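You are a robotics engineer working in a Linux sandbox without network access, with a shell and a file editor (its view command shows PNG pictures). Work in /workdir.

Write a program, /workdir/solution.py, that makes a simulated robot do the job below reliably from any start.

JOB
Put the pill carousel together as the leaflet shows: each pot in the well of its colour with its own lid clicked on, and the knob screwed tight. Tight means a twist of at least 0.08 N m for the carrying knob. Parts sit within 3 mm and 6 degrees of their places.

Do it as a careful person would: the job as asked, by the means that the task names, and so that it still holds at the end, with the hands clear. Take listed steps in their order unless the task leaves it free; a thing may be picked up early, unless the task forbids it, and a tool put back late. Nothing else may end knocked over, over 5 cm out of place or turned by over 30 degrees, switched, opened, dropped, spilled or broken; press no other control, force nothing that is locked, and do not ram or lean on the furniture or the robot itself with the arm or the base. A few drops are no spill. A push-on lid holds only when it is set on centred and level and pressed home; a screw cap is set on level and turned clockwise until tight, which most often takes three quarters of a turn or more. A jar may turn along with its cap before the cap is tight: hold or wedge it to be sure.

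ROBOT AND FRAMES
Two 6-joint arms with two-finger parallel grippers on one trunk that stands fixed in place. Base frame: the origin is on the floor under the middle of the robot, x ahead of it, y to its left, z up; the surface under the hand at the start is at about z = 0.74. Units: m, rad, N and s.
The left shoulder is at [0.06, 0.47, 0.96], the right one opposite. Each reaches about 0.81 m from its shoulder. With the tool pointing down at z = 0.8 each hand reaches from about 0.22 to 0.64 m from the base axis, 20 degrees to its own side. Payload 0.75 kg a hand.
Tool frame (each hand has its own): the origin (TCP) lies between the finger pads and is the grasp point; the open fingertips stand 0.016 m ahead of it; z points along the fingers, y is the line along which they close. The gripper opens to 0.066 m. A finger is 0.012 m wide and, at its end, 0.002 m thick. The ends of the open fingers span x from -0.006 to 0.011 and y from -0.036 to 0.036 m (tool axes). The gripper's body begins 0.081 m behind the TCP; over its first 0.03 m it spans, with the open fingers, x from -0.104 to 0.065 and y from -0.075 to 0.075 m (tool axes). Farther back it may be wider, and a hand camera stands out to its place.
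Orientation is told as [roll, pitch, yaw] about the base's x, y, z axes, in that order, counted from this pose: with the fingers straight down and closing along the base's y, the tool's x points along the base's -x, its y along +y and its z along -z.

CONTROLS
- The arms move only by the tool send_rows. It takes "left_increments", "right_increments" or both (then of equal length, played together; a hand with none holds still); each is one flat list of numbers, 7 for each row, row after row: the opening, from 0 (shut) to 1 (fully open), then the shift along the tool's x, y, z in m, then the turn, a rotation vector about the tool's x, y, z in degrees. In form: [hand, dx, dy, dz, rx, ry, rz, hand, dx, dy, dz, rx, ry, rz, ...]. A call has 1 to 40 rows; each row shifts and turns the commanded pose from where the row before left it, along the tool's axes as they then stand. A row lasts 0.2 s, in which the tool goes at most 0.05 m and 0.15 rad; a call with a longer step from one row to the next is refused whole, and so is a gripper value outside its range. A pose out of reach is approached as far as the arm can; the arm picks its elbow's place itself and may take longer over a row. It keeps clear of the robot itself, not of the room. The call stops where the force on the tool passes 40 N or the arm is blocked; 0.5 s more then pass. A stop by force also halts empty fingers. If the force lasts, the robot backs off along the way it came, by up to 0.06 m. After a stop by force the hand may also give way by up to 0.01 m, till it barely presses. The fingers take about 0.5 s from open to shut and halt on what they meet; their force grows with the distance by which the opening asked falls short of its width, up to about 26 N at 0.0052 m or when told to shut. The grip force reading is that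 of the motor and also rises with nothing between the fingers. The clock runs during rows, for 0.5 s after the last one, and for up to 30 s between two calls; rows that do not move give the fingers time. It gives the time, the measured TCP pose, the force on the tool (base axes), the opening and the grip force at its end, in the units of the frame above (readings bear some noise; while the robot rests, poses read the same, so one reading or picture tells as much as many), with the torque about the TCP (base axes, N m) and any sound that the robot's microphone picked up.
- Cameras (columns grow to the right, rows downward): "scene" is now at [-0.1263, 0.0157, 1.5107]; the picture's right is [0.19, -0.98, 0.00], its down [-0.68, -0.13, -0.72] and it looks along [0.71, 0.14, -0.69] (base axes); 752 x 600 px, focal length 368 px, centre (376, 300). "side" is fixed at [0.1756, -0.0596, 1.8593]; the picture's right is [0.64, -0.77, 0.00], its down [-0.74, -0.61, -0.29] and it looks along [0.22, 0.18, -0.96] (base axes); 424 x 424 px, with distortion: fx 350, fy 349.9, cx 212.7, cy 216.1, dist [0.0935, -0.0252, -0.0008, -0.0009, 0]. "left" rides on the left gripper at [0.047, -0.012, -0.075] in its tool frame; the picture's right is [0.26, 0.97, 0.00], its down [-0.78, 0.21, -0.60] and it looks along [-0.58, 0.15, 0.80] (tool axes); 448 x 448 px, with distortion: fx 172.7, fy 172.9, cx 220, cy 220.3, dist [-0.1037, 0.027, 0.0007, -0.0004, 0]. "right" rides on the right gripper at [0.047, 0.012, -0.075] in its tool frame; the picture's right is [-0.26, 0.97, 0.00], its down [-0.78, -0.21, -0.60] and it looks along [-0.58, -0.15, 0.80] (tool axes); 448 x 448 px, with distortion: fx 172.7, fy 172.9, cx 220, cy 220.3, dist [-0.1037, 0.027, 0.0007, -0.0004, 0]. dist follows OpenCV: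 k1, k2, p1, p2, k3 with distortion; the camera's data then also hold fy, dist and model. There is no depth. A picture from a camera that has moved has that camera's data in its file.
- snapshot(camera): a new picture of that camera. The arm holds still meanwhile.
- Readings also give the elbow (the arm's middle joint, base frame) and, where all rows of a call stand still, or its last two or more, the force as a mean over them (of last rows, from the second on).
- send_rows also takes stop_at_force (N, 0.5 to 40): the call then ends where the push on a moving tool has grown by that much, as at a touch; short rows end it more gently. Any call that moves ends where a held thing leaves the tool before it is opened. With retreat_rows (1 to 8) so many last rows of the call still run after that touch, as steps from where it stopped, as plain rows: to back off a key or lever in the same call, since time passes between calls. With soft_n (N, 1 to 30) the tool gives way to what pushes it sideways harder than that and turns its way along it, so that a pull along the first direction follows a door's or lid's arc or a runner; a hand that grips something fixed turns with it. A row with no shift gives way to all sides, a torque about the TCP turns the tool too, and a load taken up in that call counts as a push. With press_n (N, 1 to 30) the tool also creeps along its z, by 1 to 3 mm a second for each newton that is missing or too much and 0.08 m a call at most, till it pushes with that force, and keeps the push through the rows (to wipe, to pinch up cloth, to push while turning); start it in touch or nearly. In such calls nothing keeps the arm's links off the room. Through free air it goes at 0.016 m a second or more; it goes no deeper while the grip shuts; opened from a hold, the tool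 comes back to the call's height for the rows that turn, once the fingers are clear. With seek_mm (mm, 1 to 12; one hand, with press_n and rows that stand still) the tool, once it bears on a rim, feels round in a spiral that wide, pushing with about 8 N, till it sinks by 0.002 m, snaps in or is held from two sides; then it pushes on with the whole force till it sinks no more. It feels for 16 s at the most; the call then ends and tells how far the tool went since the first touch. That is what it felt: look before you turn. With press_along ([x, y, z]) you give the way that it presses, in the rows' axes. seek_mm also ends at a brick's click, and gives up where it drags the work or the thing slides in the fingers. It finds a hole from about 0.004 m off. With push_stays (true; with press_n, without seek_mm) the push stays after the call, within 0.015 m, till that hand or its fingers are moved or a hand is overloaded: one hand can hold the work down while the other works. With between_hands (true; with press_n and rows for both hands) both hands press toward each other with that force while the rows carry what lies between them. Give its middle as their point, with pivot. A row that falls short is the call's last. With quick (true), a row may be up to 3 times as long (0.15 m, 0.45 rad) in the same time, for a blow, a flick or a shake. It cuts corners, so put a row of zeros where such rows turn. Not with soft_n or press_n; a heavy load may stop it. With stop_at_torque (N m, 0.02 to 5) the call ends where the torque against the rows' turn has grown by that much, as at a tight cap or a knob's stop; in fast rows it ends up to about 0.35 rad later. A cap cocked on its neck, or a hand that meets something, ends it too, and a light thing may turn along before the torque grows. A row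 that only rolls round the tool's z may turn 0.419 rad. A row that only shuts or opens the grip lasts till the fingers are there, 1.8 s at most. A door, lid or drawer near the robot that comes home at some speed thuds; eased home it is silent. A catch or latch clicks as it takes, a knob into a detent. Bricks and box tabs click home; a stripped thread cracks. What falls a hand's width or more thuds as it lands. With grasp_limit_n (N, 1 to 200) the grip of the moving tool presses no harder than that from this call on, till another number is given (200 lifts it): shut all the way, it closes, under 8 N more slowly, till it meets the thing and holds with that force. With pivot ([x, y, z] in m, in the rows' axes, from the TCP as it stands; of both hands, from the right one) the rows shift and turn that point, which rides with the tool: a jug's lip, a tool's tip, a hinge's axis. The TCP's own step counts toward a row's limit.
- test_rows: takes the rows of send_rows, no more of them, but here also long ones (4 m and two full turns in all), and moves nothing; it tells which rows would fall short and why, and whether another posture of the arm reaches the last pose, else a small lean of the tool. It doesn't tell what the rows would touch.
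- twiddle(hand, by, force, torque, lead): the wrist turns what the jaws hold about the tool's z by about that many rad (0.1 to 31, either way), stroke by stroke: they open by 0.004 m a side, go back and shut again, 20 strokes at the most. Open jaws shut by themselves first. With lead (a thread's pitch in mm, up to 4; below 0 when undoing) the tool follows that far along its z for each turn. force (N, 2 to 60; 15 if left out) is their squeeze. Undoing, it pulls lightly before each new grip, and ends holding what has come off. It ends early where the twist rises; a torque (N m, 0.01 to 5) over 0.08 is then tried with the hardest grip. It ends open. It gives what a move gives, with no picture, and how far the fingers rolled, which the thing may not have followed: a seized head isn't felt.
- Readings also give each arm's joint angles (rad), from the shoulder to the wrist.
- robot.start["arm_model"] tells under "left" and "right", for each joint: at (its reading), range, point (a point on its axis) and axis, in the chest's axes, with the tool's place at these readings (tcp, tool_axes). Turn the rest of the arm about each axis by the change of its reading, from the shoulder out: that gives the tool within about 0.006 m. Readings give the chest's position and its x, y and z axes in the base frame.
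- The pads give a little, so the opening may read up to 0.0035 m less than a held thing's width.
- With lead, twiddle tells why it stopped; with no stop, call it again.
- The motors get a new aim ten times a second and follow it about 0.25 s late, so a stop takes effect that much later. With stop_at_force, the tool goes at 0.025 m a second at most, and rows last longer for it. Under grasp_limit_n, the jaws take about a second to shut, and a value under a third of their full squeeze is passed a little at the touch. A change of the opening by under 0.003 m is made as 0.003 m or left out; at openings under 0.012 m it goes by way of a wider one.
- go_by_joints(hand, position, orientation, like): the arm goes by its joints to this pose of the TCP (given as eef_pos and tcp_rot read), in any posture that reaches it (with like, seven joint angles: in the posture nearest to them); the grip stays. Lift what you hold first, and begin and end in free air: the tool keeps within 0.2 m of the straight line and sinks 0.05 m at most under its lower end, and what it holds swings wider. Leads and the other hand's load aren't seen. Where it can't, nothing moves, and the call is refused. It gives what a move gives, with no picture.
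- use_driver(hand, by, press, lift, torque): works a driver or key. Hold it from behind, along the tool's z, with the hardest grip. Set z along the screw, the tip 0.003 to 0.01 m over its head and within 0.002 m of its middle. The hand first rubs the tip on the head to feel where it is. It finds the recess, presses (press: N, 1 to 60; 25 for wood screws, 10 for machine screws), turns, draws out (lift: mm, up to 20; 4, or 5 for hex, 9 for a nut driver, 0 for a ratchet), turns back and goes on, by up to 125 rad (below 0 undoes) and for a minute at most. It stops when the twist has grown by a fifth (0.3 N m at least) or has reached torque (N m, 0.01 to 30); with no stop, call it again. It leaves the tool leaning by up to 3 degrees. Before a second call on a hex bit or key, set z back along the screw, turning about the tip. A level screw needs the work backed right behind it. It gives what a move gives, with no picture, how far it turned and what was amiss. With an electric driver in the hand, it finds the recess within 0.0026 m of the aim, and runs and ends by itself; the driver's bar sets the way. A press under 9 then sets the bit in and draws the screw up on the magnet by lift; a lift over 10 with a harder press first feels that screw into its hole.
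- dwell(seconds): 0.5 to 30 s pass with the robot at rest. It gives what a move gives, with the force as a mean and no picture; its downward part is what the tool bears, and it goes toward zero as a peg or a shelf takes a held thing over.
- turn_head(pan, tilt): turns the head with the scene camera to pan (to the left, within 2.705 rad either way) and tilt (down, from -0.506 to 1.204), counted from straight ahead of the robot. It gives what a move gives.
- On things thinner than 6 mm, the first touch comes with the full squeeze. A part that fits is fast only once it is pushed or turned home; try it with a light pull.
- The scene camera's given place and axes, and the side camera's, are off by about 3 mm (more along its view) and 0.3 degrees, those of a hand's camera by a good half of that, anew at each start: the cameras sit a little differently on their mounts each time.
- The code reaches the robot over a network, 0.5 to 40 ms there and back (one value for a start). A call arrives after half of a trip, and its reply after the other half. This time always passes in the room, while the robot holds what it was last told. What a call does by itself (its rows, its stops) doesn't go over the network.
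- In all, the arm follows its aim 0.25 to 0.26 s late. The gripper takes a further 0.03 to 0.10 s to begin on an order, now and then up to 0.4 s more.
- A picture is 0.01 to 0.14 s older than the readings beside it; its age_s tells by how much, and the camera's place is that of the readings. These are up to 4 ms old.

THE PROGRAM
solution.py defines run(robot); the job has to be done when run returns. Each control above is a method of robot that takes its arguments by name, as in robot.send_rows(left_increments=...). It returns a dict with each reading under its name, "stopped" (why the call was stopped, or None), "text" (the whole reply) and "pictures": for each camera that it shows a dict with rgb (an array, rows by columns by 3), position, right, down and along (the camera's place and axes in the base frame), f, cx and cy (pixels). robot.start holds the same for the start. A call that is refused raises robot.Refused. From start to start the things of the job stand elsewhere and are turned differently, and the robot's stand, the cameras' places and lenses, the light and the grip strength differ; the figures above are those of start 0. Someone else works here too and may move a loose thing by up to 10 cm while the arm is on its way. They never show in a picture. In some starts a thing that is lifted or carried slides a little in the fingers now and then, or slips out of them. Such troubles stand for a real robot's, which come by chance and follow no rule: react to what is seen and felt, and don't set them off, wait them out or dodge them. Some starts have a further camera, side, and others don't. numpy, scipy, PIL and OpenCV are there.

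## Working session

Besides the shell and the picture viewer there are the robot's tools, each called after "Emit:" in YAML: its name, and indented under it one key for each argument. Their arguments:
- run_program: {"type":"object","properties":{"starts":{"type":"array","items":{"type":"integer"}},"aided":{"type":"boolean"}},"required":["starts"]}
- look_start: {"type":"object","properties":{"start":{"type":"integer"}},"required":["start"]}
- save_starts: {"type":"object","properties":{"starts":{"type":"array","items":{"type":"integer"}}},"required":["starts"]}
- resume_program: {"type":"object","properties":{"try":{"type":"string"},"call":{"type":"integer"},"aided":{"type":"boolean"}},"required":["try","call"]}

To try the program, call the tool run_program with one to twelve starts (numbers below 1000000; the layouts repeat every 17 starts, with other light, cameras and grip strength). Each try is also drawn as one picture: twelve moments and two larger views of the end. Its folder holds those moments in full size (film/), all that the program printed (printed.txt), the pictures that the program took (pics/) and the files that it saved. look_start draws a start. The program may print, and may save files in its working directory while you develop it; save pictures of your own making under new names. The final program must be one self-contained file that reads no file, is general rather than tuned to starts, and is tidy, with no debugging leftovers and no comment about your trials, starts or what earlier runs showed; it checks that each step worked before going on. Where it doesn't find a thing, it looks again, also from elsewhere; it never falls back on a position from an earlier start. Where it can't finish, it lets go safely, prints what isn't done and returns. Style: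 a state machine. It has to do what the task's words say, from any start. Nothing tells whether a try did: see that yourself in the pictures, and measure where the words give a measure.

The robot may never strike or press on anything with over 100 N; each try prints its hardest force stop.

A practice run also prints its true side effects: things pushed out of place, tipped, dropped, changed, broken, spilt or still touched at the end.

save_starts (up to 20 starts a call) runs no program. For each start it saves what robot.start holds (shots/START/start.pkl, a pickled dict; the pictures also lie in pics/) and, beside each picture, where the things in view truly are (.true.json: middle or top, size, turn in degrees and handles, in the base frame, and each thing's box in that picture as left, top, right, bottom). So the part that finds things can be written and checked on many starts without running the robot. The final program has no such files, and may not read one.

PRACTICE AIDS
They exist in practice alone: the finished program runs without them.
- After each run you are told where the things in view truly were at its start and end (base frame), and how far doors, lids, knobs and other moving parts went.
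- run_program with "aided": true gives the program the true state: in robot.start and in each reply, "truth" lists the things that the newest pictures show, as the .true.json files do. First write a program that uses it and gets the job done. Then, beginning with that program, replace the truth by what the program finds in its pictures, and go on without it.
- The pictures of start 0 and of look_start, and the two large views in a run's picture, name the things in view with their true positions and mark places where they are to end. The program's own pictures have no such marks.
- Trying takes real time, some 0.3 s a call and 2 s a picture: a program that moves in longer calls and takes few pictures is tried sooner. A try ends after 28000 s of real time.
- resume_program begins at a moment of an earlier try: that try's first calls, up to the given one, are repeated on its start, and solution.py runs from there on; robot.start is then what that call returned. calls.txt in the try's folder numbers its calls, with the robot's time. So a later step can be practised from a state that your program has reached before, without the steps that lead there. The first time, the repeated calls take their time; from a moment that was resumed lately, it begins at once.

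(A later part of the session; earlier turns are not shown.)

```bash
cd /workdir && ls && wc -l src/*
```

```text
__pycache__
build.sh
cache
dev.txt
dv.py
ed.py
ex2.py
ex3.py
exlib.py
exp
heads.pkl
kin.py
layouts.pkl
layouts_old.pkl
m1.py
m10.py
m11.py
m12.py
m13.py
m14.py
m15.py
m16.py
m17.py
m18.py
m19.py
m2.py
m20.py
m21.py
m3.py
m4.py
m5.py
m6.py
m7.py
m8.py
m9.py
pics
poses.pkl
rp.py
runs
sheet.py
shots
sol_024.py
solution.py
src
src_015
src_017
src_018
src_019
src_023
src_024
start0
t10.py
t11.py
t12.py
t13.py
t14.py
t15.py
t16.py
t17.py
t18.py
t19.py
t2.py
t20.py
t21.py
t22.py
t23.py
t24.py
t25.py
t26.py
t27.py
t28.py
t29.py
t3.py
t30.py
t31.py
t32.py
t33.py
t34.py
t35.py
t36.py
t37.py
t4.py
t40.py
t41.py
t42.py
t43.py
t44.py
t45.py
t46.py
t47.py
t48.py
t49.py
t5.py
t50.py
t51.py
t52.py
t53.py
t54.py
t55.py
t6.py
t7.py
t8.py
t9.py
t_survey.py
tools.py
   98 src/a_base.py
   64 src/b_parts.py
  227 src/c_vision.py
  121 src/d_survey.py
   61 src/dev.py
  205 src/e_arm.py
   65 src/f_calib.py
   72 src/g_room.py
  211 src/h_bench.py
  409 src/i_hands.py
  285 src/j_job.py
  126 src/vis0.py
 1944 total
```

```bash
cd /workdir && cat src/e_arm.py
```

```text
# ---------------------------------------------------------------- the arms

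SHOULDER = {"left": np.array([0.06, 0.47, 0.96]), "right": np.array([0.06, -0.47, 0.96])}
UPPER_ARM, BEND, FOREARM, HAND = np.hypot(0.3, 0.06), np.arctan2(0.06, 0.3), 0.3, 0.1997
JOINT_RANGE = np.array([(-2.6, 2.6), (-1.7, 1.215), (0.6, 2.9), (-2.0, 2.0), (0.2, 2.1), (-2.9, 2.9)])
STIFFNESS = np.array([150.0, 250.0, 200.0, 40.0, 40.0, 10.0])  # N m / rad
OPEN, TIP, PAD = 0.066, 0.016, 0.003  # the widest gap; the fingertips' z and the pads' x in the tool frame
# The left hand as its own camera sees it: one finger's corners, and four edges of the open fingers.
FINGER = 1e-3 * np.array([(-2, -1, 17), (9, -1, 17), (-2, 3, 17), (9, 3, 17), (-24, 4, -56), (33, -1, -53), (33, 12, -53),
                          (25, 26, -50), (18, 18, -22), (-24, 26, -56), (14, 45, -66), (-12, 45, -66)])
FINGER_EDGES = 1e-3 * np.array([[(-1.1, -32.6, 16.7), (-26.8, -40.3, -35.3)], [(17.5, -45.8, -20.3), (8.3, -35.1, 16.7)],
                                [(-22.8, 39.8, -35.3), (-2.8, 33.8, 16.7)], [(7.5, 36.3, 16.7), (16.1, 50.5, -20.3)]])
CAMERA = np.array([0.047, -0.0125, -0.0745])


def tool_pose(side, q):
    column = about_z(q[0])
    forearm = column @ about_y(q[1] + q[2])
    R = forearm @ about_z(q[3]) @ about_y(q[4]) @ about_z(q[5])
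    elbow = SHOULDER[side] + column @ about_y(q[1] + BEND)[:, 2] * UPPER_ARM
    return pose(R, elbow + forearm[:, 2] * FOREARM + R[:, 2] * HAND)


def joint_angles(side, T):
    """The elbow-up posture for a pose; a stretched arm if it is too far."""
    wrist = T[:3, 3] - T[:3, 2] * HAND - SHOULDER[side]
    far, out = length(wrist), length(wrist[:2])
    upper = np.arctan2(out, wrist[2]) - np.arccos(min(1, (UPPER_ARM ** 2 + far ** 2 - FOREARM ** 2) / (2 * UPPER_ARM * far)))
    fore = np.arctan2(out - UPPER_ARM * np.sin(upper), wrist[2] - UPPER_ARM * np.cos(upper))
    M = (about_z(bearing(wrist)) @ about_y(fore)).T @ T[:3, :3]
    return np.array([bearing(wrist), upper - BEND, fore - upper + BEND, np.arctan2(M[1, 2], M[0, 2]),
                     np.arccos(np.clip(M[2, 2], -1, 1)), np.arctan2(M[2, 1], -M[2, 0])])


def difference(A, B):
    """The shift and the turn that take pose A to pose B."""
    return np.r_[B[:3, 3] - A[:3, 3], turn_vector(B[:3, :3] @ A[:3, :3].T)]


def jacobian(side, q):
    T = tool_pose(side, q)
    return np.column_stack([difference(T, tool_pose(side, q + step)) for step in 1e-6 * np.eye(6)]) * 1e6


def lag(q, way):
    """How far each joint stays behind its command, by weight and friction, when it turns the given way."""
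    lean = (about_y(q[1] + q[2]) @ about_z(q[3]) @ about_y(q[4]))[0, 2]
    lever = 1.5 * UPPER_ARM * np.sin(q[1] + BEND) + FOREARM * np.sin(q[1] + q[2]) + 0.15 * lean
    sag, friction = np.array([[0, -33 * lever, -7, 0, -0.5 - 9 * lean, 0], [2.7, 4 + 16 * lever, 10, 2.5, 5, 3]])
    return 1e-3 * (sag + friction * way)


def eased(count):
    return 0.5 - 0.5 * np.cos(np.pi * np.arange(1, count + 1) / count)


class Arm:
    """One arm. Poses are true ones: the joints' readings with their measured offsets added."""

    def __init__(self, robot, side):
        self.robot, self.side = robot, side
        self.mirror = np.array([1, 1 if side == "left" else -1, 1])
        self.offsets, self.way, self.trim = np.zeros(6), np.zeros(6), np.zeros((3, 6))
        self.askew = np.zeros(3)  # how far the spindle's tip seems to this arm to lie beside the foot's middle
        self.snaps = 0
        self.read(robot.start)
        self.opening, self.aim, self.cast = OPEN, self.angles, None
        self.mount = inverse(self.T) @ View(robot.start["pictures"][side]).T
        self.mount[:3, 3] = CAMERA * self.mirror

    def read(self, reply):
        R = Rotation.from_euler("xyz", reply[self.side + "_tcp_rot"]).as_matrix() @ FINGERS_DOWN
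        self.angles = joint_angles(self.side, pose(R, reply[self.side + "_eef_pos"]))
        self.gap, self.force = reply[self.side + "_finger_gap"], np.array(reply[self.side + "_wrist_force"])
        self.twist, self.reply = -R[:, 2] @ reply[self.side + "_moment"], reply
        self.snaps += "snap" in reply.get("text", "")

    @property
    def q(self):
        return self.angles + self.offsets

    @property
    def T(self):
        return tool_pose(self.side, self.q)

    def reaches(self, T):
        q = joint_angles(self.side, T) - self.offsets
        return bool(np.all((q > JOINT_RANGE[:, 0]) & (q < JOINT_RANGE[:, 1])))

    def strain(self, q, force):
        """How far past the angles q the joints have to be commanded for the hand to exert a force."""
        return jacobian(self.side, q)[:3].T @ force / STIFFNESS

    def regain(self):
        """Give the arm a known command again, where it stands, after a call that was cut short."""
        self.way = np.zeros(6)
        self.aim = self.angles + lag(self.q, self.way)
        T = tool_pose(self.side, self.aim)
        try:
            self.read(self.robot.go_by_joints(
                hand=self.side, position=T[:3, 3].tolist(), like=list(self.reply[self.side + "_joint angles"]),
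                orientation=Rotation.from_matrix(T[:3, :3] @ FINGERS_DOWN).as_euler("xyz").tolist()))
        except self.robot.Refused:
            self.aim = self.angles

    def play(self, aims, **options):
        """Send joint commands, one to a row; too long a step is cut into several rows."""
        rows, last = [], tool_pose(self.side, self.aim)
        for aim in aims:
            T, rolling = tool_pose(self.side, aim), np.array_equal(aim[:5], self.aim[:5])
            step = difference(last, T)
            count = 1 + int(max(length(step[:3]) / 0.048, length(step[3:]) / (0.41 if rolling else 0.145)))
            for goal in [between(last, T, (k + 1) / count) for k in range(count)]:
                step = inverse(last) @ goal
                rows.append([self.opening / OPEN, *step[:3, 3], *np.degrees(turn_vector(step[:3, :3]))])
                last = goal
            self.aim = aim
        for k in range(0, len(rows), 40):
            self.read(self.robot.send_rows(**{self.side + "_increments": np.ravel(rows[k:k + 40]).tolist()}, **options))
            why = self.reply["stopped"] or "out of reach" in self.reply["text"] and "out of reach"
            if why:
                self.regain()
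                raise Stopped(f"the {self.side} arm: {why}")

    def follow(self, path, push=None, free=True, friction=0.9):
        """Go through these joint angles. A push is a force to put on what the hand meets."""
        aims, aim, last, moving = [], self.aim, self.q, np.full(6, push is not None or not free)
        for q in path:
            turning = abs(q - last) > 0.0012
            self.way, last = np.where(turning, np.sign(q - last), self.way), np.where(turning, q, last)
            moving |= turning
            which = (self.way.astype(int) + 1, np.arange(6))
            aim = np.where(moving, q - self.offsets + lag(q, friction * self.way) + self.trim[which], aim)
            aims.append(aim if push is None else aim + self.strain(q, push))
        self.play(aims + aims[-1:])
        if free and push is None:
            self.trim[which] = np.clip(self.trim[which] + 0.35 * moving * (path[-1] - self.q), -0.008, 0.008)

    def line(self, A, B, step):
        """Joint angles along a straight way that starts and ends gently."""
        change = difference(A, B)
        count = 1 + int(np.pi / 2 * max(length(change[:3]) / step, length(change[3:]) / (4 * step)))
        return [joint_angles(self.side, between(A, B, share)) for share in eased(count)]

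    def arc(self, A, B):
        """Joint angles along the way on which all joints turn evenly."""
        a, b = joint_angles(self.side, A), joint_angles(self.side, B)
        change = difference(A, B)
        count = 1 + int(np.pi / 2 * max(length(change[:3]) / 0.04, length(change[3:]) / 0.14, abs(b - a).max() / 0.2))
        return [a + share * (b - a) for share in eased(count)]

    def move(self, T, step=0.015, **options):
        self.follow(self.line(self.T, T, step), **options)

    def settle(self, T, within, height=0.0012):
        """Close in on a pose; the wrist, which is the finest, takes up the last bit sideways."""
        weights, allowed = np.array([1, 1, 0, 0.01, 0.01, 0.03]), np.array([within, within, height, 0.012, 0.012, 0.02])
        for _ in range(4):
            miss = difference(self.T, T)
            if np.all(abs(miss) < allowed):
                return
            J = jacobian(self.side, self.q)[:, 3:]
            wrist = np.linalg.lstsq(J * weights[:, None], miss * weights, rcond=None)[0]
            enough = np.all(abs(miss - J @ wrist) < 0.9 * allowed)
            self.follow([self.q + np.r_[0, 0, 0, wrist] if enough else joint_angles(self.side, T)], friction=0.7)

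    def press(self, force):
        """Bear straight down with this force. Each joint is given the torque that takes, so the hand does not wander."""
        strain = self.strain(self.q, -force * UP)
        self.way = np.sign(strain) * (abs(strain) * STIFFNESS > 0.02 * force)
        start, goal = self.aim, self.angles + lag(self.q, self.way) + strain
        self.play([start + share * (goal - start) for share in eased(4)] + [goal])

    def seek(self):
        """Feel round for the way in, pressing lightly."""
        down = jacobian(self.side, self.angles)[:3] @ np.linalg.solve(jacobian(self.side, self.q), np.r_[-UP, 0, 0, 0])
        along = down @ tool_pose(self.side, self.aim)[:3, :3] / length(down)
        self.read(self.robot.send_rows(**{self.side + "_increments": [self.opening / OPEN, 0, 0, 0, 0, 0, 0] * 3},
                                       press_n=3, press_along=along.tolist(), seek_mm=5))
        self.regain()

    def roll(self, q, end, step, weight=0.0, **options):
        """Roll the hand to the angle end, bearing down with the other joints at q. Rolling shakes off their friction."""
        self.way, rest = np.zeros(6), (q - self.offsets + lag(q, 0) + self.trim[1] + self.strain(q, -weight * UP))[:5]
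        angles = np.linspace(self.aim[5], end, 2 + int(abs(end - self.aim[5]) / step))
        self.play([np.r_[rest, angle] for angle in angles], **options)

    def grip(self, gap):
        self.opening = min(gap, OPEN)
        try:
            self.play([self.aim] * 3)
        except Stopped:  # the hand was under strain, and is at ease now
            self.play([self.aim] * 3)

    def look(self):
        """A picture from the hand, with the fingers left out of it."""
        view = View(self.robot.snapshot(camera=self.side)["pictures"][self.side], self.T @ self.mount)
        for sign in (-1, 1):
            corners = apply(inverse(self.mount), (FINGER + (0, self.gap / 2, 0)) * (1, sign, 1))
            hull = cv2.convexHull(np.float32(corners[:, :2] / np.maximum(corners[:, 2:], 0.004)))[:, 0]
            rim = np.linspace(hull, np.roll(hull, -1, 0), 12, axis=1).reshape(-1, 2).clip(-1.7, 1.7)
            cv2.fillPoly(view.hidden, [np.int32(view.pixels(apply(view.T, np.c_[rim, np.ones(len(rim))])).round())], 1)
        view.hidden[385:] = 1
        view.hidden = cv2.dilate(view.hidden, np.ones((9, 9), np.uint8))
        return view.balance(self.cast)
```

```bash
cd /workdir && cat src/i_hands.py
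```

```text
# ---------------------------------------------------------------- what a hand can do

ROLL = 2.75  # how far the wrist rolls either way
TIGHT = 0.25  # N m: the twist asked for, with a margin for the wrist's own friction
PROBES = 1e-3 * np.array([(0, 0), (-1.5, 0), (-0.5, 2.2), (-0.5, -2.2), (1.5, 0), (-3.5, 0), (-1, 4), (-1, -4)])
PARK = (0.24, -0.5, 1.03)
SURVEY_POSES = ((0.54, 0.35, 0.92, 0.45, 0), (0.44, 0.5, 0.92, 0.1, 0.8), (0.42, 0.7, 0.92, 0, -0.7),
                (0.56, 0.85, 0.93, 0.35, -0.4), (0.52, 1.05, 0.93, 0, 0.3))
SEARCH_POSES = ((0.56, 0.2, 0.95, 0.4), (0.6, 0.55, 0.95, 0.45), (0.6, 0.85, 0.95, 0.45), (0.42, 0.95, 0.95, 0.1),
                (0.32, 0.45, 0.95, 0.1), (0.32, -0.2, 0.95, 0.1))


class Bench(Layout):
    """One hand works at a time, while the other is parked."""

    def __init__(self, robot):
        super().__init__([Arm(robot, side) for side in SHOULDER])
        self.robot, self.hand = robot, None
        self.held = self.in_hand = self.lean = self.knob = self.gaze = self.measured_by = None
        self.head_error, self.mirages, self.tightness = np.eye(4), [], 0.0

    # -- getting about

    def cross(self, arm, goal):
        """Up, across as low as is safe, and down."""
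        obstacles, points, start = self.obstacles(), hand_points(max(arm.gap, arm.opening)), arm.T
        if self.held and arm is self.hand:
            rim = PARTS[self.held].r * heading(np.arange(0, 2 * np.pi, 0.008 / PARTS[self.held].r))
            points = np.vstack([points, apply(self.in_hand, np.vstack([rim, rim * 0.7, rim * 0.35]))])
        for z in np.arange(min(start[2, 3], goal[2, 3]), 1.1, 0.01):
            A, B = raised(arm, start, z), raised(arm, goal, z)
            a, b = joint_angles(arm.side, A), joint_angles(arm.side, B)
            way = (arm_points(arm.side, q, points) for q in np.linspace(a, b, 3 + int(abs(b - a).max() / 0.03)))
            if all(p[:, 2].min() > TABLE + 0.044 and clearance(p, obstacles) > 0.014 for p in way):
                break
        arm.follow(arm.line(start, A, 0.025) + arm.arc(A, B) + arm.line(B, goal, 0.025))

    def park(self, arm):
        T = around(arm.side, *PARK)
        if length(arm.T[:3, 3] - T[:3, 3]) > 0.05:
            self.cross(arm, T)

    def travel(self, arm, goal):
        for other in self.arms:
            if other is not arm:
                self.park(other)
        self.hand = arm
        self.cross(arm, goal)

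    # -- looking

    def head_view(self, pan=0.0, tilt=0.9):
        if self.gaze != (pan, tilt):
            self.robot.turn_head(pan=pan, tilt=tilt)
            self.gaze = pan, tilt
        view = View(self.robot.snapshot(camera="scene")["pictures"]["scene"])
        view.T = self.head_error @ view.T
        return view.balance()

    def missing(self):
        return [name for name in PARTS if name not in self.at and name not in self.fitted[1:] and name != self.held]

    def doubt(self, name):
        """Forget where a part is, and look for it elsewhere first."""
        self.mirages = self.mirages[-2:] + [self.at.pop(name)[:3, 3]]

    def search(self, view, within=np.inf):
        """Add the missing parts that a picture shows."""
        allowed = self.table & view.sees(GRID) & (length(GRID - view.eye) < within)
        for spot in self.mirages:
            allowed &= length(GRID - spot) > 0.015
        self.at.update(find_parts(view, self.missing(), allowed, self.tubes()))

    def find_carousel(self, view, others=(), **leeways):
        """Match the carousel to a picture; if that goes badly, try the turntable at other angles."""
        fits = []
        for angle in sorted(np.arange(-7, 7) * WELL_STEP / 2, key=abs) if "turntable" in self.fitted else [0]:
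            fits.append(fit(view, swung(self.at["foot"], self.centre, angle), self.carousel(), others,
                            spin=0.1 if "turntable" in self.fitted else 1e-4, **leeways))
            if fits[-1].quality > 0.6:
                break
        return max(fits, key=lambda found: found.quality)

    def from_afar(self, view):
        found = self.find_carousel(view, slide=0.02, rise=1e-5, search=50)
        say("carousel from the head %.2f" % found.quality, difference(self.at["foot"], found.T) * 1e3)
        return found

    def survey(self):
        """Find the carousel and all loose parts anew, from the head."""
        for arm in self.arms:
            self.park(arm)
        view, before, self.measured_by = self.head_view(), self.at, None
        if len(self.fitted) > 1:
            found = self.from_afar(view)
            self.at = {"foot": found.T if found.quality > 0.45 else before["foot"]}
        else:
            self.at = {}
        if self.table is None:
            table, bare = table_top(view)
            self.table, self.at = table, find_parts(view, list(PARTS), table)
            self.fixtures = fixtures(table, bare, self.tubes())
        self.search(view)
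        for name, T in before.items():  # a hand's measure is better than the head's, and the head does not see everywhere
            if name not in self.at or name not in self.fitted and length(self.at[name][:3, 3] - T[:3, 3]) < 0.01:
                self.at[name] = T
            say("  new place", name, difference(T, self.at[name]) * 1e3) if self.at[name] is not T else None
        for pan, tilt in ((0.3, 1.0), (-0.3, 0.8)):
            if self.missing():
                self.search(self.head_view(pan, tilt))
        return view

    def glance(self):
        """Make sure from the head that nobody has moved the carousel."""
        found = self.from_afar(self.head_view())
        if found.quality > 0.55 and length(found.T[:3, 3] - self.centre) > 0.02:
            self.at["foot"] = found.T
            raise Moved("the foot has moved")

    def search_by_hand(self):
        """Look over the table with the hands' cameras for what the head cannot see."""
        for arm, where in itertools.product(self.arms, SEARCH_POSES):
            if self.missing():
                self.travel(arm, around(arm.side, *where))
                self.search(arm.look(), within=0.35)

    def measure_arms(self, head):
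        shots, given = [], head.T
        for arm in self.arms:
            for where in SURVEY_POSES:
                self.travel(arm, around(arm.side, *where))
                shots.append((arm, arm.angles, arm.look()))
            views = [view for owner, _, view in shots if owner is arm]
            arm.cast = np.median([view.cast for view in views], 0)
            place_hand_camera(arm, views)
        calibrate(head, shots, self.at)
        self.head_error = head.T @ inverse(given) @ self.head_error

    def bodies(self, but):
        """Everything else that may hide a part, as poses with tubes."""
        near = [(T, self.carousel() if name == "foot" else shape(name)) for name, T in self.at.items()
                if name != but and length(T[:3, 3] - self.hand.T[:3, 3]) < 0.25]
        return near + ([(self.hand.T @ self.in_hand, shape(self.held))] if self.held not in (None, but) else [])

    def locate(self, view, name):
        """Correct a part's place from a hand's picture."""
        leeways = dict(tilt=0.003, slide=0.02, rise=0.002 if PARTS[name].r > 0.015 else 0.0005, search=24)
        if name == "foot":
            found, self.measured_by = self.find_carousel(view, self.bodies(name), **leeways), self.hand
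        else:
            guess = shifted(self.at[name], (TABLE - self.at[name][2, 3]) * UP)
            found = fit(view, guess, shape(name), self.bodies(name), spin=0.1 if name == "turntable" else 1e-4, **leeways)
        note("locate", name=name, guess=self.at[name], T=found.T, fitted=list(self.fitted), cam=view.T, others=[(T, [tuple(t) for t in ts]) for T, ts in self.bodies(name)], side=self.hand.side, gap=self.hand.gap)
        say("locate", name, "q %.2f" % found.quality, difference(self.at[name], found.T) * 1e3, "z %.4f" % found.T[2, 3])
        if found.quality < 0.45 or abs(found.T[2, 3] - TABLE) > 0.006:
            if name != "foot":
                self.doubt(name)
            raise Setback(f"the {name} is not where it was")
        self.at[name] = pose(about_z(bearing(found.T[:2, 0])), np.r_[found.T[:2, 3], max(found.T[2, 3], TABLE - 0.0018)])
        if name == "foot" and not self.held and "turntable" not in self.fitted:
            tip = fit(view, pose(p=found.T[:3, 3]), [THREAD], slide=0.004, rise=1e-4, search=6)
            say("tip q %.2f" % tip.quality, (tip.T[:3, 3] - found.T[:3, 3]) @ about_z(bearing(self.centre - SHOULDER[self.hand.side])) * 1e3)
            if tip.quality > 0.55 and length(tip.T[:3, 3] - found.T[:3, 3]) < 0.005:
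                self.hand.askew = tip.T[:3, 3] - found.T[:3, 3]

    def check_hold(self, view, first=False):
        """Measure how the held part sits in the fingers, and whether it has slid down in them."""
        arm, tubes = self.hand, shape(self.held)
        T = arm.T @ self.in_hand
        kept = fit(view, T, tubes, spin=0.05, slide=0.002 if first else 1e-5, rise=0.001 if first else 1e-5, search=6 * first)
        slid = max((fit(view, shifted(T, -drop * UP), tubes, spin=0.05, slide=0.001, rise=0.005) for drop in (0.003, 0.008)),
                   key=lambda found: found.quality)
        note("hold", name=self.held, guess=T, T=kept.T, cam=view.T, tool=arm.T, side=arm.side, gap=arm.gap, first=first)
        say("in hand", self.held, "q %.2f" % kept.quality, difference(T, kept.T)[:3] * 1e3, "slid q %.2f" % slid.quality, difference(T, slid.T) * 1e3, truth_of(self.held))
        margin = -0.05 if length(kept.T[:3, 3] - T[:3, 3]) > 0.0035 else 0.2
        if slid.quality > max(0.55, kept.quality + margin):
            say("!! SLID")
            self.in_hand = inverse(arm.T) @ slid.T
        elif first and kept.quality > 0.45:
            self.in_hand = inverse(arm.T) @ kept.T

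    def seated(self, view, name):
        """Whether the picture shows a part at its place on the carousel."""
        T, rest = self.at["foot"] @ pose(p=seat(name)), [(self.at["foot"], self.carousel(but=name))]
        found = fit(view, T, shape(name, loose=False), rest, tilt=0.02, slide=0.002, rise=0.003, search=6)
        say("seated", name, "q %.2f" % found.quality, difference(T, found.T) * 1e3, truth_of(name), truth_of("turntable"))
        return found.quality > 0.5 and length(found.T[:3, 3] - T[:3, 3]) < 0.011

    def look_over(self, arm, name):
        """Take an empty hand over a part's place on the carousel, and measure the carousel from there."""
        spot = apply(self.at["foot"], seat(name) * (1, 1, 0) + (SPINDLE_TIP + 0.015) * UP)
        arm.opening = OPEN
        self.travel(arm, raised(arm, hold(PARTS[name], spot, bearing(spot - SHOULDER[arm.side]), 0.2), 0))
        view = arm.look()
        self.locate(view, "foot")
        return view

    # -- taking and leaving

    def grips(self, part):
        return -0.005 < self.hand.gap - 2 * part.grip_r < 0.003

    def close_on(self, stance, name, part, offset=(0, 0, 0), gap=None):
        """Grip a loose part, or a part of the carousel at an offset from the foot."""
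        arm, rise = stance.arm, part.height - part.grip_z
        T = hold(part, apply(self.at[name], offset), stance.yaw, stance.lean)
        arm.opening = gap or wide(part)
        self.travel(arm, raised(arm, T, T[2, 3] + rise + 0.028))
        self.locate(arm.look(), name)
        T, planned = hold(part, apply(self.at[name], offset), stance.yaw, stance.lean), T
        if length(T[:3, 3] - planned[:3, 3]) > 0.012:
            raise Moved(f"the {name} has moved")
        above = raised(arm, T, T[2, 3] + rise + 0.004)
        self.shunned.append(T)
        if arm.opening < 2 * part.grip_r + 0.014:
            arm.move(above)
            arm.settle(above, 0.0015)
            arm.move(T, 0.012)
        else:
            arm.follow(arm.line(arm.T, above, 0.015) + arm.line(above, T, 0.012))
        arm.settle(T, 0.0015)
        say("grasp miss", difference(arm.T, T) * 1e3)
        if length(arm.T[:3, 3] - T[:3, 3]) > 0.006:
            raise Setback(f"something keeps the hand from the {name}")
        arm.grip(0)
        if not self.grips(part):
            raise Setback(f"the fingers did not close on the {name}")
        self.shunned.pop()
        arm.snaps = 0

    def pick(self, stance, name):
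        arm = stance.arm
        self.close_on(stance, name, PARTS[name])
        self.held, self.in_hand, self.lean = name, inverse(arm.T) @ self.at.pop(name), stance.lean
        self.in_hand[1, 3] = 0
        arm.move(raised(arm, arm.T, arm.T[2, 3] + 0.02))
        self.check_hold(arm.look(), first=True)

    def retake(self, stance, name):
        """Grip a lid or the knob that sits on the carousel, a little above its place."""
        arm, part, offset = stance.arm, PARTS[name], seat(name) + (0.004 if name == "knob" else 0.002) * UP
        self.close_on(stance, "foot", part, offset, wide(part) if name == "knob" else narrow(part) + 0.002)
        self.held, self.in_hand, self.lean = name, inverse(arm.T) @ self.at["foot"] @ pose(p=offset), stance.lean

    def tool_for(self, spot, yaw):
        """The tool's pose that has the held part upright with its base at spot."""
        T = pose(p=spot) @ inverse(self.in_hand)
        return swung(T, spot, yaw - bearing(T[:2, 1]) + np.pi / 2)

    def base(self):
        """Where the held part's base is."""
        return (self.hand.T @ self.in_hand)[:3, 3]

    def let_go(self, gap, rise):
        self.hand.grip(gap)
        self.held = None
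        self.hand.move(raised(self.hand, self.hand.T, self.hand.T[2, 3] + rise), 0.02)

    def set_down(self, spot, yaw):
        arm, name, T = self.hand, self.held, self.tool_for(spot, yaw)
        self.travel(arm, raised(arm, T, T[2, 3] + 0.02))
        self.check_hold(arm.look())
        arm.move(self.tool_for(spot + 0.0005 * UP, yaw), 0.012, free=False)
        self.at[name] = pose(about_z(bearing((arm.T @ self.in_hand)[:2, 0])), np.r_[self.base()[:2], TABLE])
        self.let_go(wide(PARTS[name]), PARTS[name].height + 0.02)

    # -- the carousel

    def drag_foot(self, stance, spot):
        """The foot is too heavy to lift: pull it along by its spindle."""
        arm, way, spindle = stance.arm, spot - self.centre, self.spindle()
        self.close_on(stance, "foot", spindle, gap=0.04)
        self.drags += 1
        turned = bearing(spot - SHOULDER[arm.side]) - bearing(self.centre - SHOULDER[arm.side])
        arm.move(hold(spindle, spot, stance.yaw + turned, stance.lean), 0.008, push=5 * UP + 1.5 * way / length(way))
        arm.regain()
        self.at["foot"] = pose(about_z(turned) @ self.at["foot"][:3, :3], np.r_[apply(arm.T, (PAD, 0, TIP))[:2], TABLE])
        self.let_go(0.04, SPINDLE_TIP - spindle.grip_z + 0.02)
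        self.locate(arm.look(), "foot")

    def swing(self, angle):
        """Take the turntable round by what the hand grips on it."""
        arm, shares = self.hand, eased(2 + int(abs(angle) / 0.09))
        arm.follow([joint_angles(arm.side, swung(arm.T, self.centre, share * angle)) for share in shares], free=False)
        self.at["foot"] = swung(self.at["foot"], self.centre, angle)

    def dial(self, stance, part, offset, angle):
        self.close_on(stance, "foot", part, offset, narrow(part) + 0.002)
        self.swing(angle)
        self.let_go(narrow(part), 0.045)
        self.locate(stance.arm.look(), "foot")

    def sink(self, spot, yaw, depth):
        """From a little above spot go down past it by depth. How far below it the held part gets."""
        arm, T = self.hand, self.tool_for(spot - 0.0009 * heading(yaw), yaw)  # a sinking hand strays forward a little
        above = shifted(T, 0.004 * UP)
        arm.move(above, 0.012)
        arm.settle(above, 0.0007, height=0.0018)
        say("hover", (self.base() - spot) @ about_z(yaw) * 1e3)
        if length(arm.T[:3, 3] - above[:3, 3]) > 0.006:
            raise Setback(f"the {self.held} did not get to its place")
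        arm.move(shifted(T, -depth * UP), 0.005, free=False)
        say("down", (self.base() - spot) @ about_z(yaw) * 1e3, arm.force)
        return spot[2] - self.base()[2]

    def thread_on(self):
        """Put the held part's hole over the spindle's tip; while it does not sink, try again a little aside."""
        arm = self.hand
        stance = self.to_fit(arm, self.held, self.lean)
        yaw = stance.yaw if stance else bearing(self.centre - SHOULDER[arm.side])
        lever = 0.7 if "turntable" in self.fitted else 1  # the lids, which the picture then goes by, are nearer the tip
        depth, enough = (0.008, 0.0015) if self.held == "knob" else (0.0095, 0.003)
        for aside in PROBES @ about_z(yaw).T[:2]:
            self.travel(arm, self.tool_for(self.centre + (SPINDLE_TIP + 0.015) * UP, yaw))
            view = arm.look()
            self.check_hold(view)
            if self.held != "turntable":
                self.locate(view, "foot")
            tip = self.centre + SPINDLE_TIP * UP + lever * arm.askew
            if self.sink(tip + aside, yaw, depth) > enough:
                arm.askew = arm.askew + aside.any() * (self.base() - tip) * (1, 1, 0)
                return
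        raise Setback(f"the {self.held} did not go on the spindle")

    def slide_down(self):
        """Lower a threaded-on part as far as the spindle leaves room for the hand."""
        arm, name, obstacles = self.hand, self.held, posts(placed(self.carousel(), self.at["foot"]))
        T, left = arm.T, self.base()[2] - self.centre[2] - seat(name)[2]
        while left > 0.001 and arm.reaches(shifted(T, -0.002 * UP)) and clearance(apply(T, BODY), obstacles) > 0.004:
            T, left = shifted(T, -0.002 * UP), left - 0.002
        arm.move(T, 0.012, free=False)
        say("released above seat", self.base()[2] - self.centre[2] - seat(name)[2], difference(arm.T, T) * 1e3, arm.force)
        if name == "turntable":
            self.at["foot"] = pose(about_z(bearing((arm.T @ self.in_hand)[:2, 0])), self.centre)

    def set_in_well(self):
        """Put the held pot into its well, or the held lid over its pot's rim."""
        arm, name = self.hand, self.held
        spot = apply(self.at["foot"], seat(name))
        self.travel(arm, self.tool_for(spot + 0.042 * UP, bearing(self.centre - spot)))
        view = arm.look()
        self.check_hold(view)
        self.locate(view, "foot")
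        spot = apply(self.at["foot"], seat(name))
        if not arm.reaches(self.tool_for(spot + 0.012 * UP, bearing(self.centre - spot))):
            raise Moved(f"the place for the {name} has turned away")
        if self.sink(spot + 0.008 * UP, bearing(self.centre - spot), 0.009) < 0.004:
            arm.seek()
            say("sought", (self.base() - spot) * 1e3, truth_of(self.held), truth_of("foot"))
        if self.base()[2] > spot[2] + 0.004:
            raise Setback(f"the {name} did not go in")

    def press_lid(self):
        """Press the gripped lid ever harder. True once it has been heard to click."""
        for force in (11, 14, 18):
            if not self.hand.snaps:
                say("pressing", self.base() * 1e3)
                self.hand.press(force)
                say("pressed", force, self.hand.snaps, self.base() * 1e3, self.hand.force, self.hand.gap)
        self.hand.regain()
        return self.hand.snaps > 0

    def over_knob(self, xy):
        """The joint angles that have the fingers round the knob, with the hand's axis at xy."""
        yaw = bearing(self.centre - SHOULDER[self.hand.side])
        return joint_angles(self.hand.side, hold(PARTS["knob"], np.r_[xy[:2], self.knob[2] - 0.001], yaw, 0))

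    def turn_knob(self):
        """Turn the knob clockwise as far as the wrist goes, warily when it is nearly home. True once it is tight.

        Bearing down on it makes its thread take, and holds the foot against the twist."""
        arm, resists = self.hand, False
        q = self.over_knob(arm.T[:3, 3])
        for _ in range(30):
            if not self.grips(PARTS["knob"]) or arm.angles[5] > ROLL + (0.1 if resists else -0.1):
                break
            start, free = arm.angles[5], 2 * np.pi * (self.knob[2] - self.centre[2] - seat("knob")[2] - 0.0025) / PITCH
            try:
                if resists:
                    arm.roll(q, arm.aim[5] + 0.04, 0.03, weight=7)
                    if arm.twist > TIGHT:
                        say("tight", arm.twist, (self.knob - self.centre) * 1e3)
                        self.tightness = arm.twist
                        arm.regain()
                        return True
                else:
                    arm.roll(q, min(ROLL, start + max(free, 0.6)), 0.2 if free > 0.6 else 0.08, weight=4, stop_at_torque=0.2)
                resists = arm.twist > TIGHT / 2
            except Stopped:
                resists = True
            self.knob = self.knob - PITCH * (arm.angles[5] - start) / (2 * np.pi) * UP
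            say("rolled %.2f" % arm.angles[5], "%.2f" % arm.twist, arm.gap, "free %.1f" % free, arm.force, truth_of("foot"))
        return False

    def regrip_knob(self):
        """Roll the open hand back, centre it on the knob by a picture, and grip again."""
        arm, q = self.hand, self.over_knob(self.hand.T[:3, 3])
        arm.grip(wide(PARTS["knob"]))
        arm.roll(q, -ROLL, 0.4)
        arm.trim[1, :5] += 0.5 * (q - arm.q)[:5]
        found = fit(arm.look(), pose(p=self.knob), shape("knob"), rise=0.002, search=14)
        say("knob q %.2f" % found.quality, (found.T[:3, 3] - self.centre) * 1e3, truth_of("turntable"))
        off = found.T[:3, 3] - self.centre - seat("knob")
        if found.quality < 0.45 or length(off[:2]) > 0.011 or off[2] < -0.004:
            raise Setback("the knob is not seen on the spindle")
        self.knob = found.T[:3, 3]
        self.at["foot"] = pose(self.at["foot"][:3, :3], np.r_[self.knob[:2], self.centre[2]])
        arm.settle(tool_pose(arm.side, np.r_[self.over_knob(self.knob)[:5], arm.q[5]]), 0.001, height=0.0025)
        arm.grip(0)
```

```bash
cd /workdir && cat src/j_job.py
```

```text
# ---------------------------------------------------------------- the job, as a state machine

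UNSEEN = ("ring", "long column", "short column")  # grey on grey once they are on: checked by touch and by the knob's height


class Job:
    """Each state is a method that does one step and returns the next state."""

    def __init__(self, robot):
        self.bench, self.troubles = Bench(robot), (Setback, robot.Refused)
        self.measured, self.tidied_for = False, np.zeros(3)
        self.name = self.stance = self.site = self.turning = self.errand = None
        self.unfastened = None  # a lid or the knob that is at its place, but not yet fast
        self.retaken = False
        self.steps, self.setbacks, self.tries, self.shifted = 0, 0, 0, []  # since a part was last fitted

    def run(self):
        state = self.start
        while state:
            self.steps += 1
            if self.steps > 70 or self.setbacks > 8:
                state = self.stop
            try:
                say("===", state.__name__, self.name)
                state = state()
            except self.troubles as why:
                print("Setback:", why)
                say("!! Setback", why)
                self.setbacks += 1
                state = None if self.setbacks > 12 else self.plan if isinstance(why, Moved) else self.recover
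        self.report()

    def to_do(self):
        return [name for name in PARTS if name not in self.bench.fitted]

    # -- finding out

    def start(self):
        for arm in self.bench.arms:
            arm.regain()
        return self.survey

    def survey(self):
        bench = self.bench
        head = bench.survey()
        if not self.measured:
            bench.measure_arms(head)
            self.measured = True
            return self.survey
        return self.search if bench.missing() else self.plan

    def search(self):
        """Look from close by for what the head does not see."""
        bench = self.bench
        say("missing", bench.missing())
        if self.errand == self.fit and self.name in bench.missing() and self.name not in UNSEEN and self.at_its_place():
            self.count_in()
        bench.search_by_hand()
        if {"foot", *self.to_do()[:1]} & set(bench.missing()):
            bench.mirages = []
            raise Setback("not found: " + ", ".join(bench.missing()))
        return self.plan

    def at_its_place(self):
        return self.bench.seated(self.bench.look_over(self.bench.hand, self.name), self.name)

    def strike_off(self):
        self.bench.fitted.remove(self.name)
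        self.unfastened = None

    # -- deciding

    def plan(self):
        bench, to_do = self.bench, self.to_do()
        dump_state(bench, self.name)
        if self.unfastened:
            return self.retake
        if not to_do:
            return self.stop
        self.site, blocking = bench.foot_place()
        if bench.held:
            return self.park_part
        if to_do[0] not in bench.at:
            return self.survey
        if blocking:
            return self.shift(blocking)
        if length(self.site - bench.centre) > 0:
            return self.drag_foot
        if length(self.site - self.tidied_for) > 0.025:
            cramped = [name for name in to_do if name in bench.at and name not in STACK[:3] and name not in self.shifted
                       and not bench.handy(name, bench.at[name][:3, 3], self.site) and bench.to_shift(name, self.site)]
            if cramped:
                return self.shift(cramped)
            self.tidied_for = self.site
        self.site, self.name = None, to_do[0]
        self.stance = bench.direct(self.name)
        if not self.stance:
            return self.shift([self.name])
        self.turning = self.name not in STACK and bench.wanted_turn(self.stance.arm, self.name, self.stance.lean)
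        self.errand = self.fit
        if self.name in ("ring", "turntable") and bench.measured_by is not self.stance.arm:
            return self.measure_foot
        return self.dial if self.turning else self.pick

    def shift(self, names):
        """Plan to park one of these parts elsewhere, or else what lies next to it."""
        bench = self.bench
        away = {name: length(T[:3, 3] - bench.at[names[0]][:3, 3]) - PARTS[name].r for name, T in bench.at.items()}
        neighbours = [name for name in sorted(away, key=away.get)
                      if away[name] < 0.12 and name not in ("foot", *names, *self.shifted)]
        for self.name in names + neighbours:
            self.stance = bench.to_shift(self.name, self.site)
            if self.stance:
                self.errand = self.park_part
                return self.pick
        bench.shunned = []
        bench.doubt(names[0])
        raise Setback(f"the {names[0]} is out of reach")

    # -- doing

    def drag_foot(self):
        stance = self.bench.to_drag(self.site)
        if not stance:
            raise Setback("the foot is out of reach")
        self.bench.drag_foot(stance, self.site)
        return self.plan

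    def measure_foot(self):
        """The ring and the turntable, once picked up, hide the spindle from the hand's camera."""
        self.bench.look_over(self.stance.arm, self.name)
        return self.plan

    def dial(self):
        self.bench.dial(*self.bench.to_dial(self.turning))
        return self.plan

    def pick(self):
        self.tries = 0
        say("stance", self.stance.arm.side, "lean %.1f cost %.1f" % (self.stance.lean, self.stance.cost))
        self.bench.pick(self.stance, self.name)
        return self.errand

    def park_part(self):
        bench = self.bench
        place = (bench.to_park(bench.hand, bench.held, bench.lean, self.site)
                 or bench.to_park(bench.hand, bench.held, bench.lean, anywhere=True))
        if not place:
            raise Setback(f"there is no room to set the {bench.held} down")
        bench.set_down(place[0], place[1].yaw)
        self.shifted.append(self.name)
        return self.survey if self.errand == self.fit else self.plan

    def fit(self):
        bench = self.bench
        bench.glance()
        self.retaken = False
        if self.name in STACK:
            bench.thread_on()
            return self.start_screwing if self.name == "knob" else self.lower
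        bench.set_in_well()
        return self.click if self.name.endswith("lid") else self.turn_on

    def count_in(self):
        """Note that the part in question is at its place."""
        bench = self.bench
        if self.name not in bench.fitted:
            bench.fitted.append(self.name)
        if self.name == "knob" or self.name.endswith("lid") and not bench.hand.snaps:
            self.unfastened = self.name

    def lower(self):
        self.count_in()
        self.bench.slide_down()
        return self.release

    def click(self):
        """A lid that does not click is first left to settle on its pot, and next time set on anew."""
        if self.bench.press_lid():
            return self.turn_on
        if self.retaken:
            raise Setback(f"the {self.name} did not click on")
        self.count_in()
        return self.release

    def start_screwing(self):
        bench = self.bench
        bench.hand.trim[1] = (bench.hand.trim[0] + bench.hand.trim[2]) / 2
        bench.knob = bench.base()
        tight = bench.turn_knob()
        say("first stroke", (bench.base() - bench.knob) * 1e3)
        if bench.base()[2] > bench.knob[2] + 0.0025 and not self.retaken:
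            raise Setback("the knob has come off the spindle")
        self.count_in()
        bench.held = None
        return self.tightened if tight else self.screw

    def screw(self):
        self.bench.regrip_knob()
        return self.tightened if self.bench.turn_knob() else self.screw

    def tightened(self):
        bench = self.bench
        if bench.knob[2] - bench.centre[2] > seat("knob")[2] + 0.0045:
            raise Setback("the knob is stuck above its place")
        self.unfastened = None
        return self.release

    def turn_on(self):
        """While the hand is still at the turntable, bring the next well round."""
        bench = self.bench
        self.count_in()
        bench.held, following = None, self.to_do()[0]
        stance = following not in STACK and following in bench.at and bench.direct(following)
        angle = stance and bench.wanted_turn(stance.arm, following, stance.lean)
        if angle and bench.to_swing(bench.hand, PARTS[self.name], seat(self.name), bench.lean, angle):
            bench.swing(angle)
        return self.release

    def release(self):
        bench, part = self.bench, PARTS[self.name]
        if self.name in STACK:
            bench.let_go(wide(part), bench.centre[2] + SPINDLE_TIP + 0.015 - bench.base()[2])
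        else:
            bench.let_go(narrow(part), 0.045)
        return self.check

    def check(self):
        bench = self.bench
        view = bench.hand.look()
        bench.locate(view, "foot")
        if self.name not in UNSEEN and not bench.seated(view, self.name) and not self.at_its_place():
            self.strike_off()
            raise Setback(f"the {self.name} is not at its place")
        if not self.unfastened:
            self.steps, self.setbacks, self.shifted, bench.shunned = 0, 0, [], []
        return self.plan

    # -- when something has gone wrong

    def recover(self):
        bench = self.bench
        if bench.held and bench.held.endswith("lid") and bench.hand.snaps:
            self.count_in()
        if bench.held and bench.held not in bench.fitted and bench.grips(PARTS[bench.held]):
            self.tries += 1
            return self.errand if self.tries < 3 else self.plan
        if bench.hand:
            bench.let_go(max(bench.hand.opening, bench.hand.gap + 0.008), 0.03)
        return self.start

    def retake(self):
        """Grip the unfastened lid or knob where it sits."""
        bench, self.name = self.bench, self.unfastened
        if not self.at_its_place():
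            self.strike_off()
            raise Setback(f"the {self.name} is not at its place")
        stance = bench.to_retake(self.name)
        if not stance:
            bench.shunned = []
            raise Setback(f"the {self.name} is out of reach")
        self.strike_off()
        self.errand, self.tries, self.retaken = self.fit, 0, True
        bench.retake(stance, self.name)
        return self.start_screwing if self.name == "knob" else self.click

    def stop(self):
        bench = self.bench
        if bench.held and bench.held not in bench.fitted and self.setbacks < 11:
            self.park_part()
        elif bench.hand and bench.hand.opening == 0:
            bench.let_go(bench.hand.gap + 0.008, 0.03)
        for arm in bench.arms:
            bench.park(arm)

    def report(self):
        undone = [f"fastening the {self.unfastened}"] * bool(self.unfastened) + self.to_do()
        if undone:
            print("Not done:", ", ".join(undone))
        else:
            print(f"The carousel is put together: every lid clicked, and the knob took {self.bench.tightness:.2f} N m.")


def run(robot):
    Job(robot).run()
```

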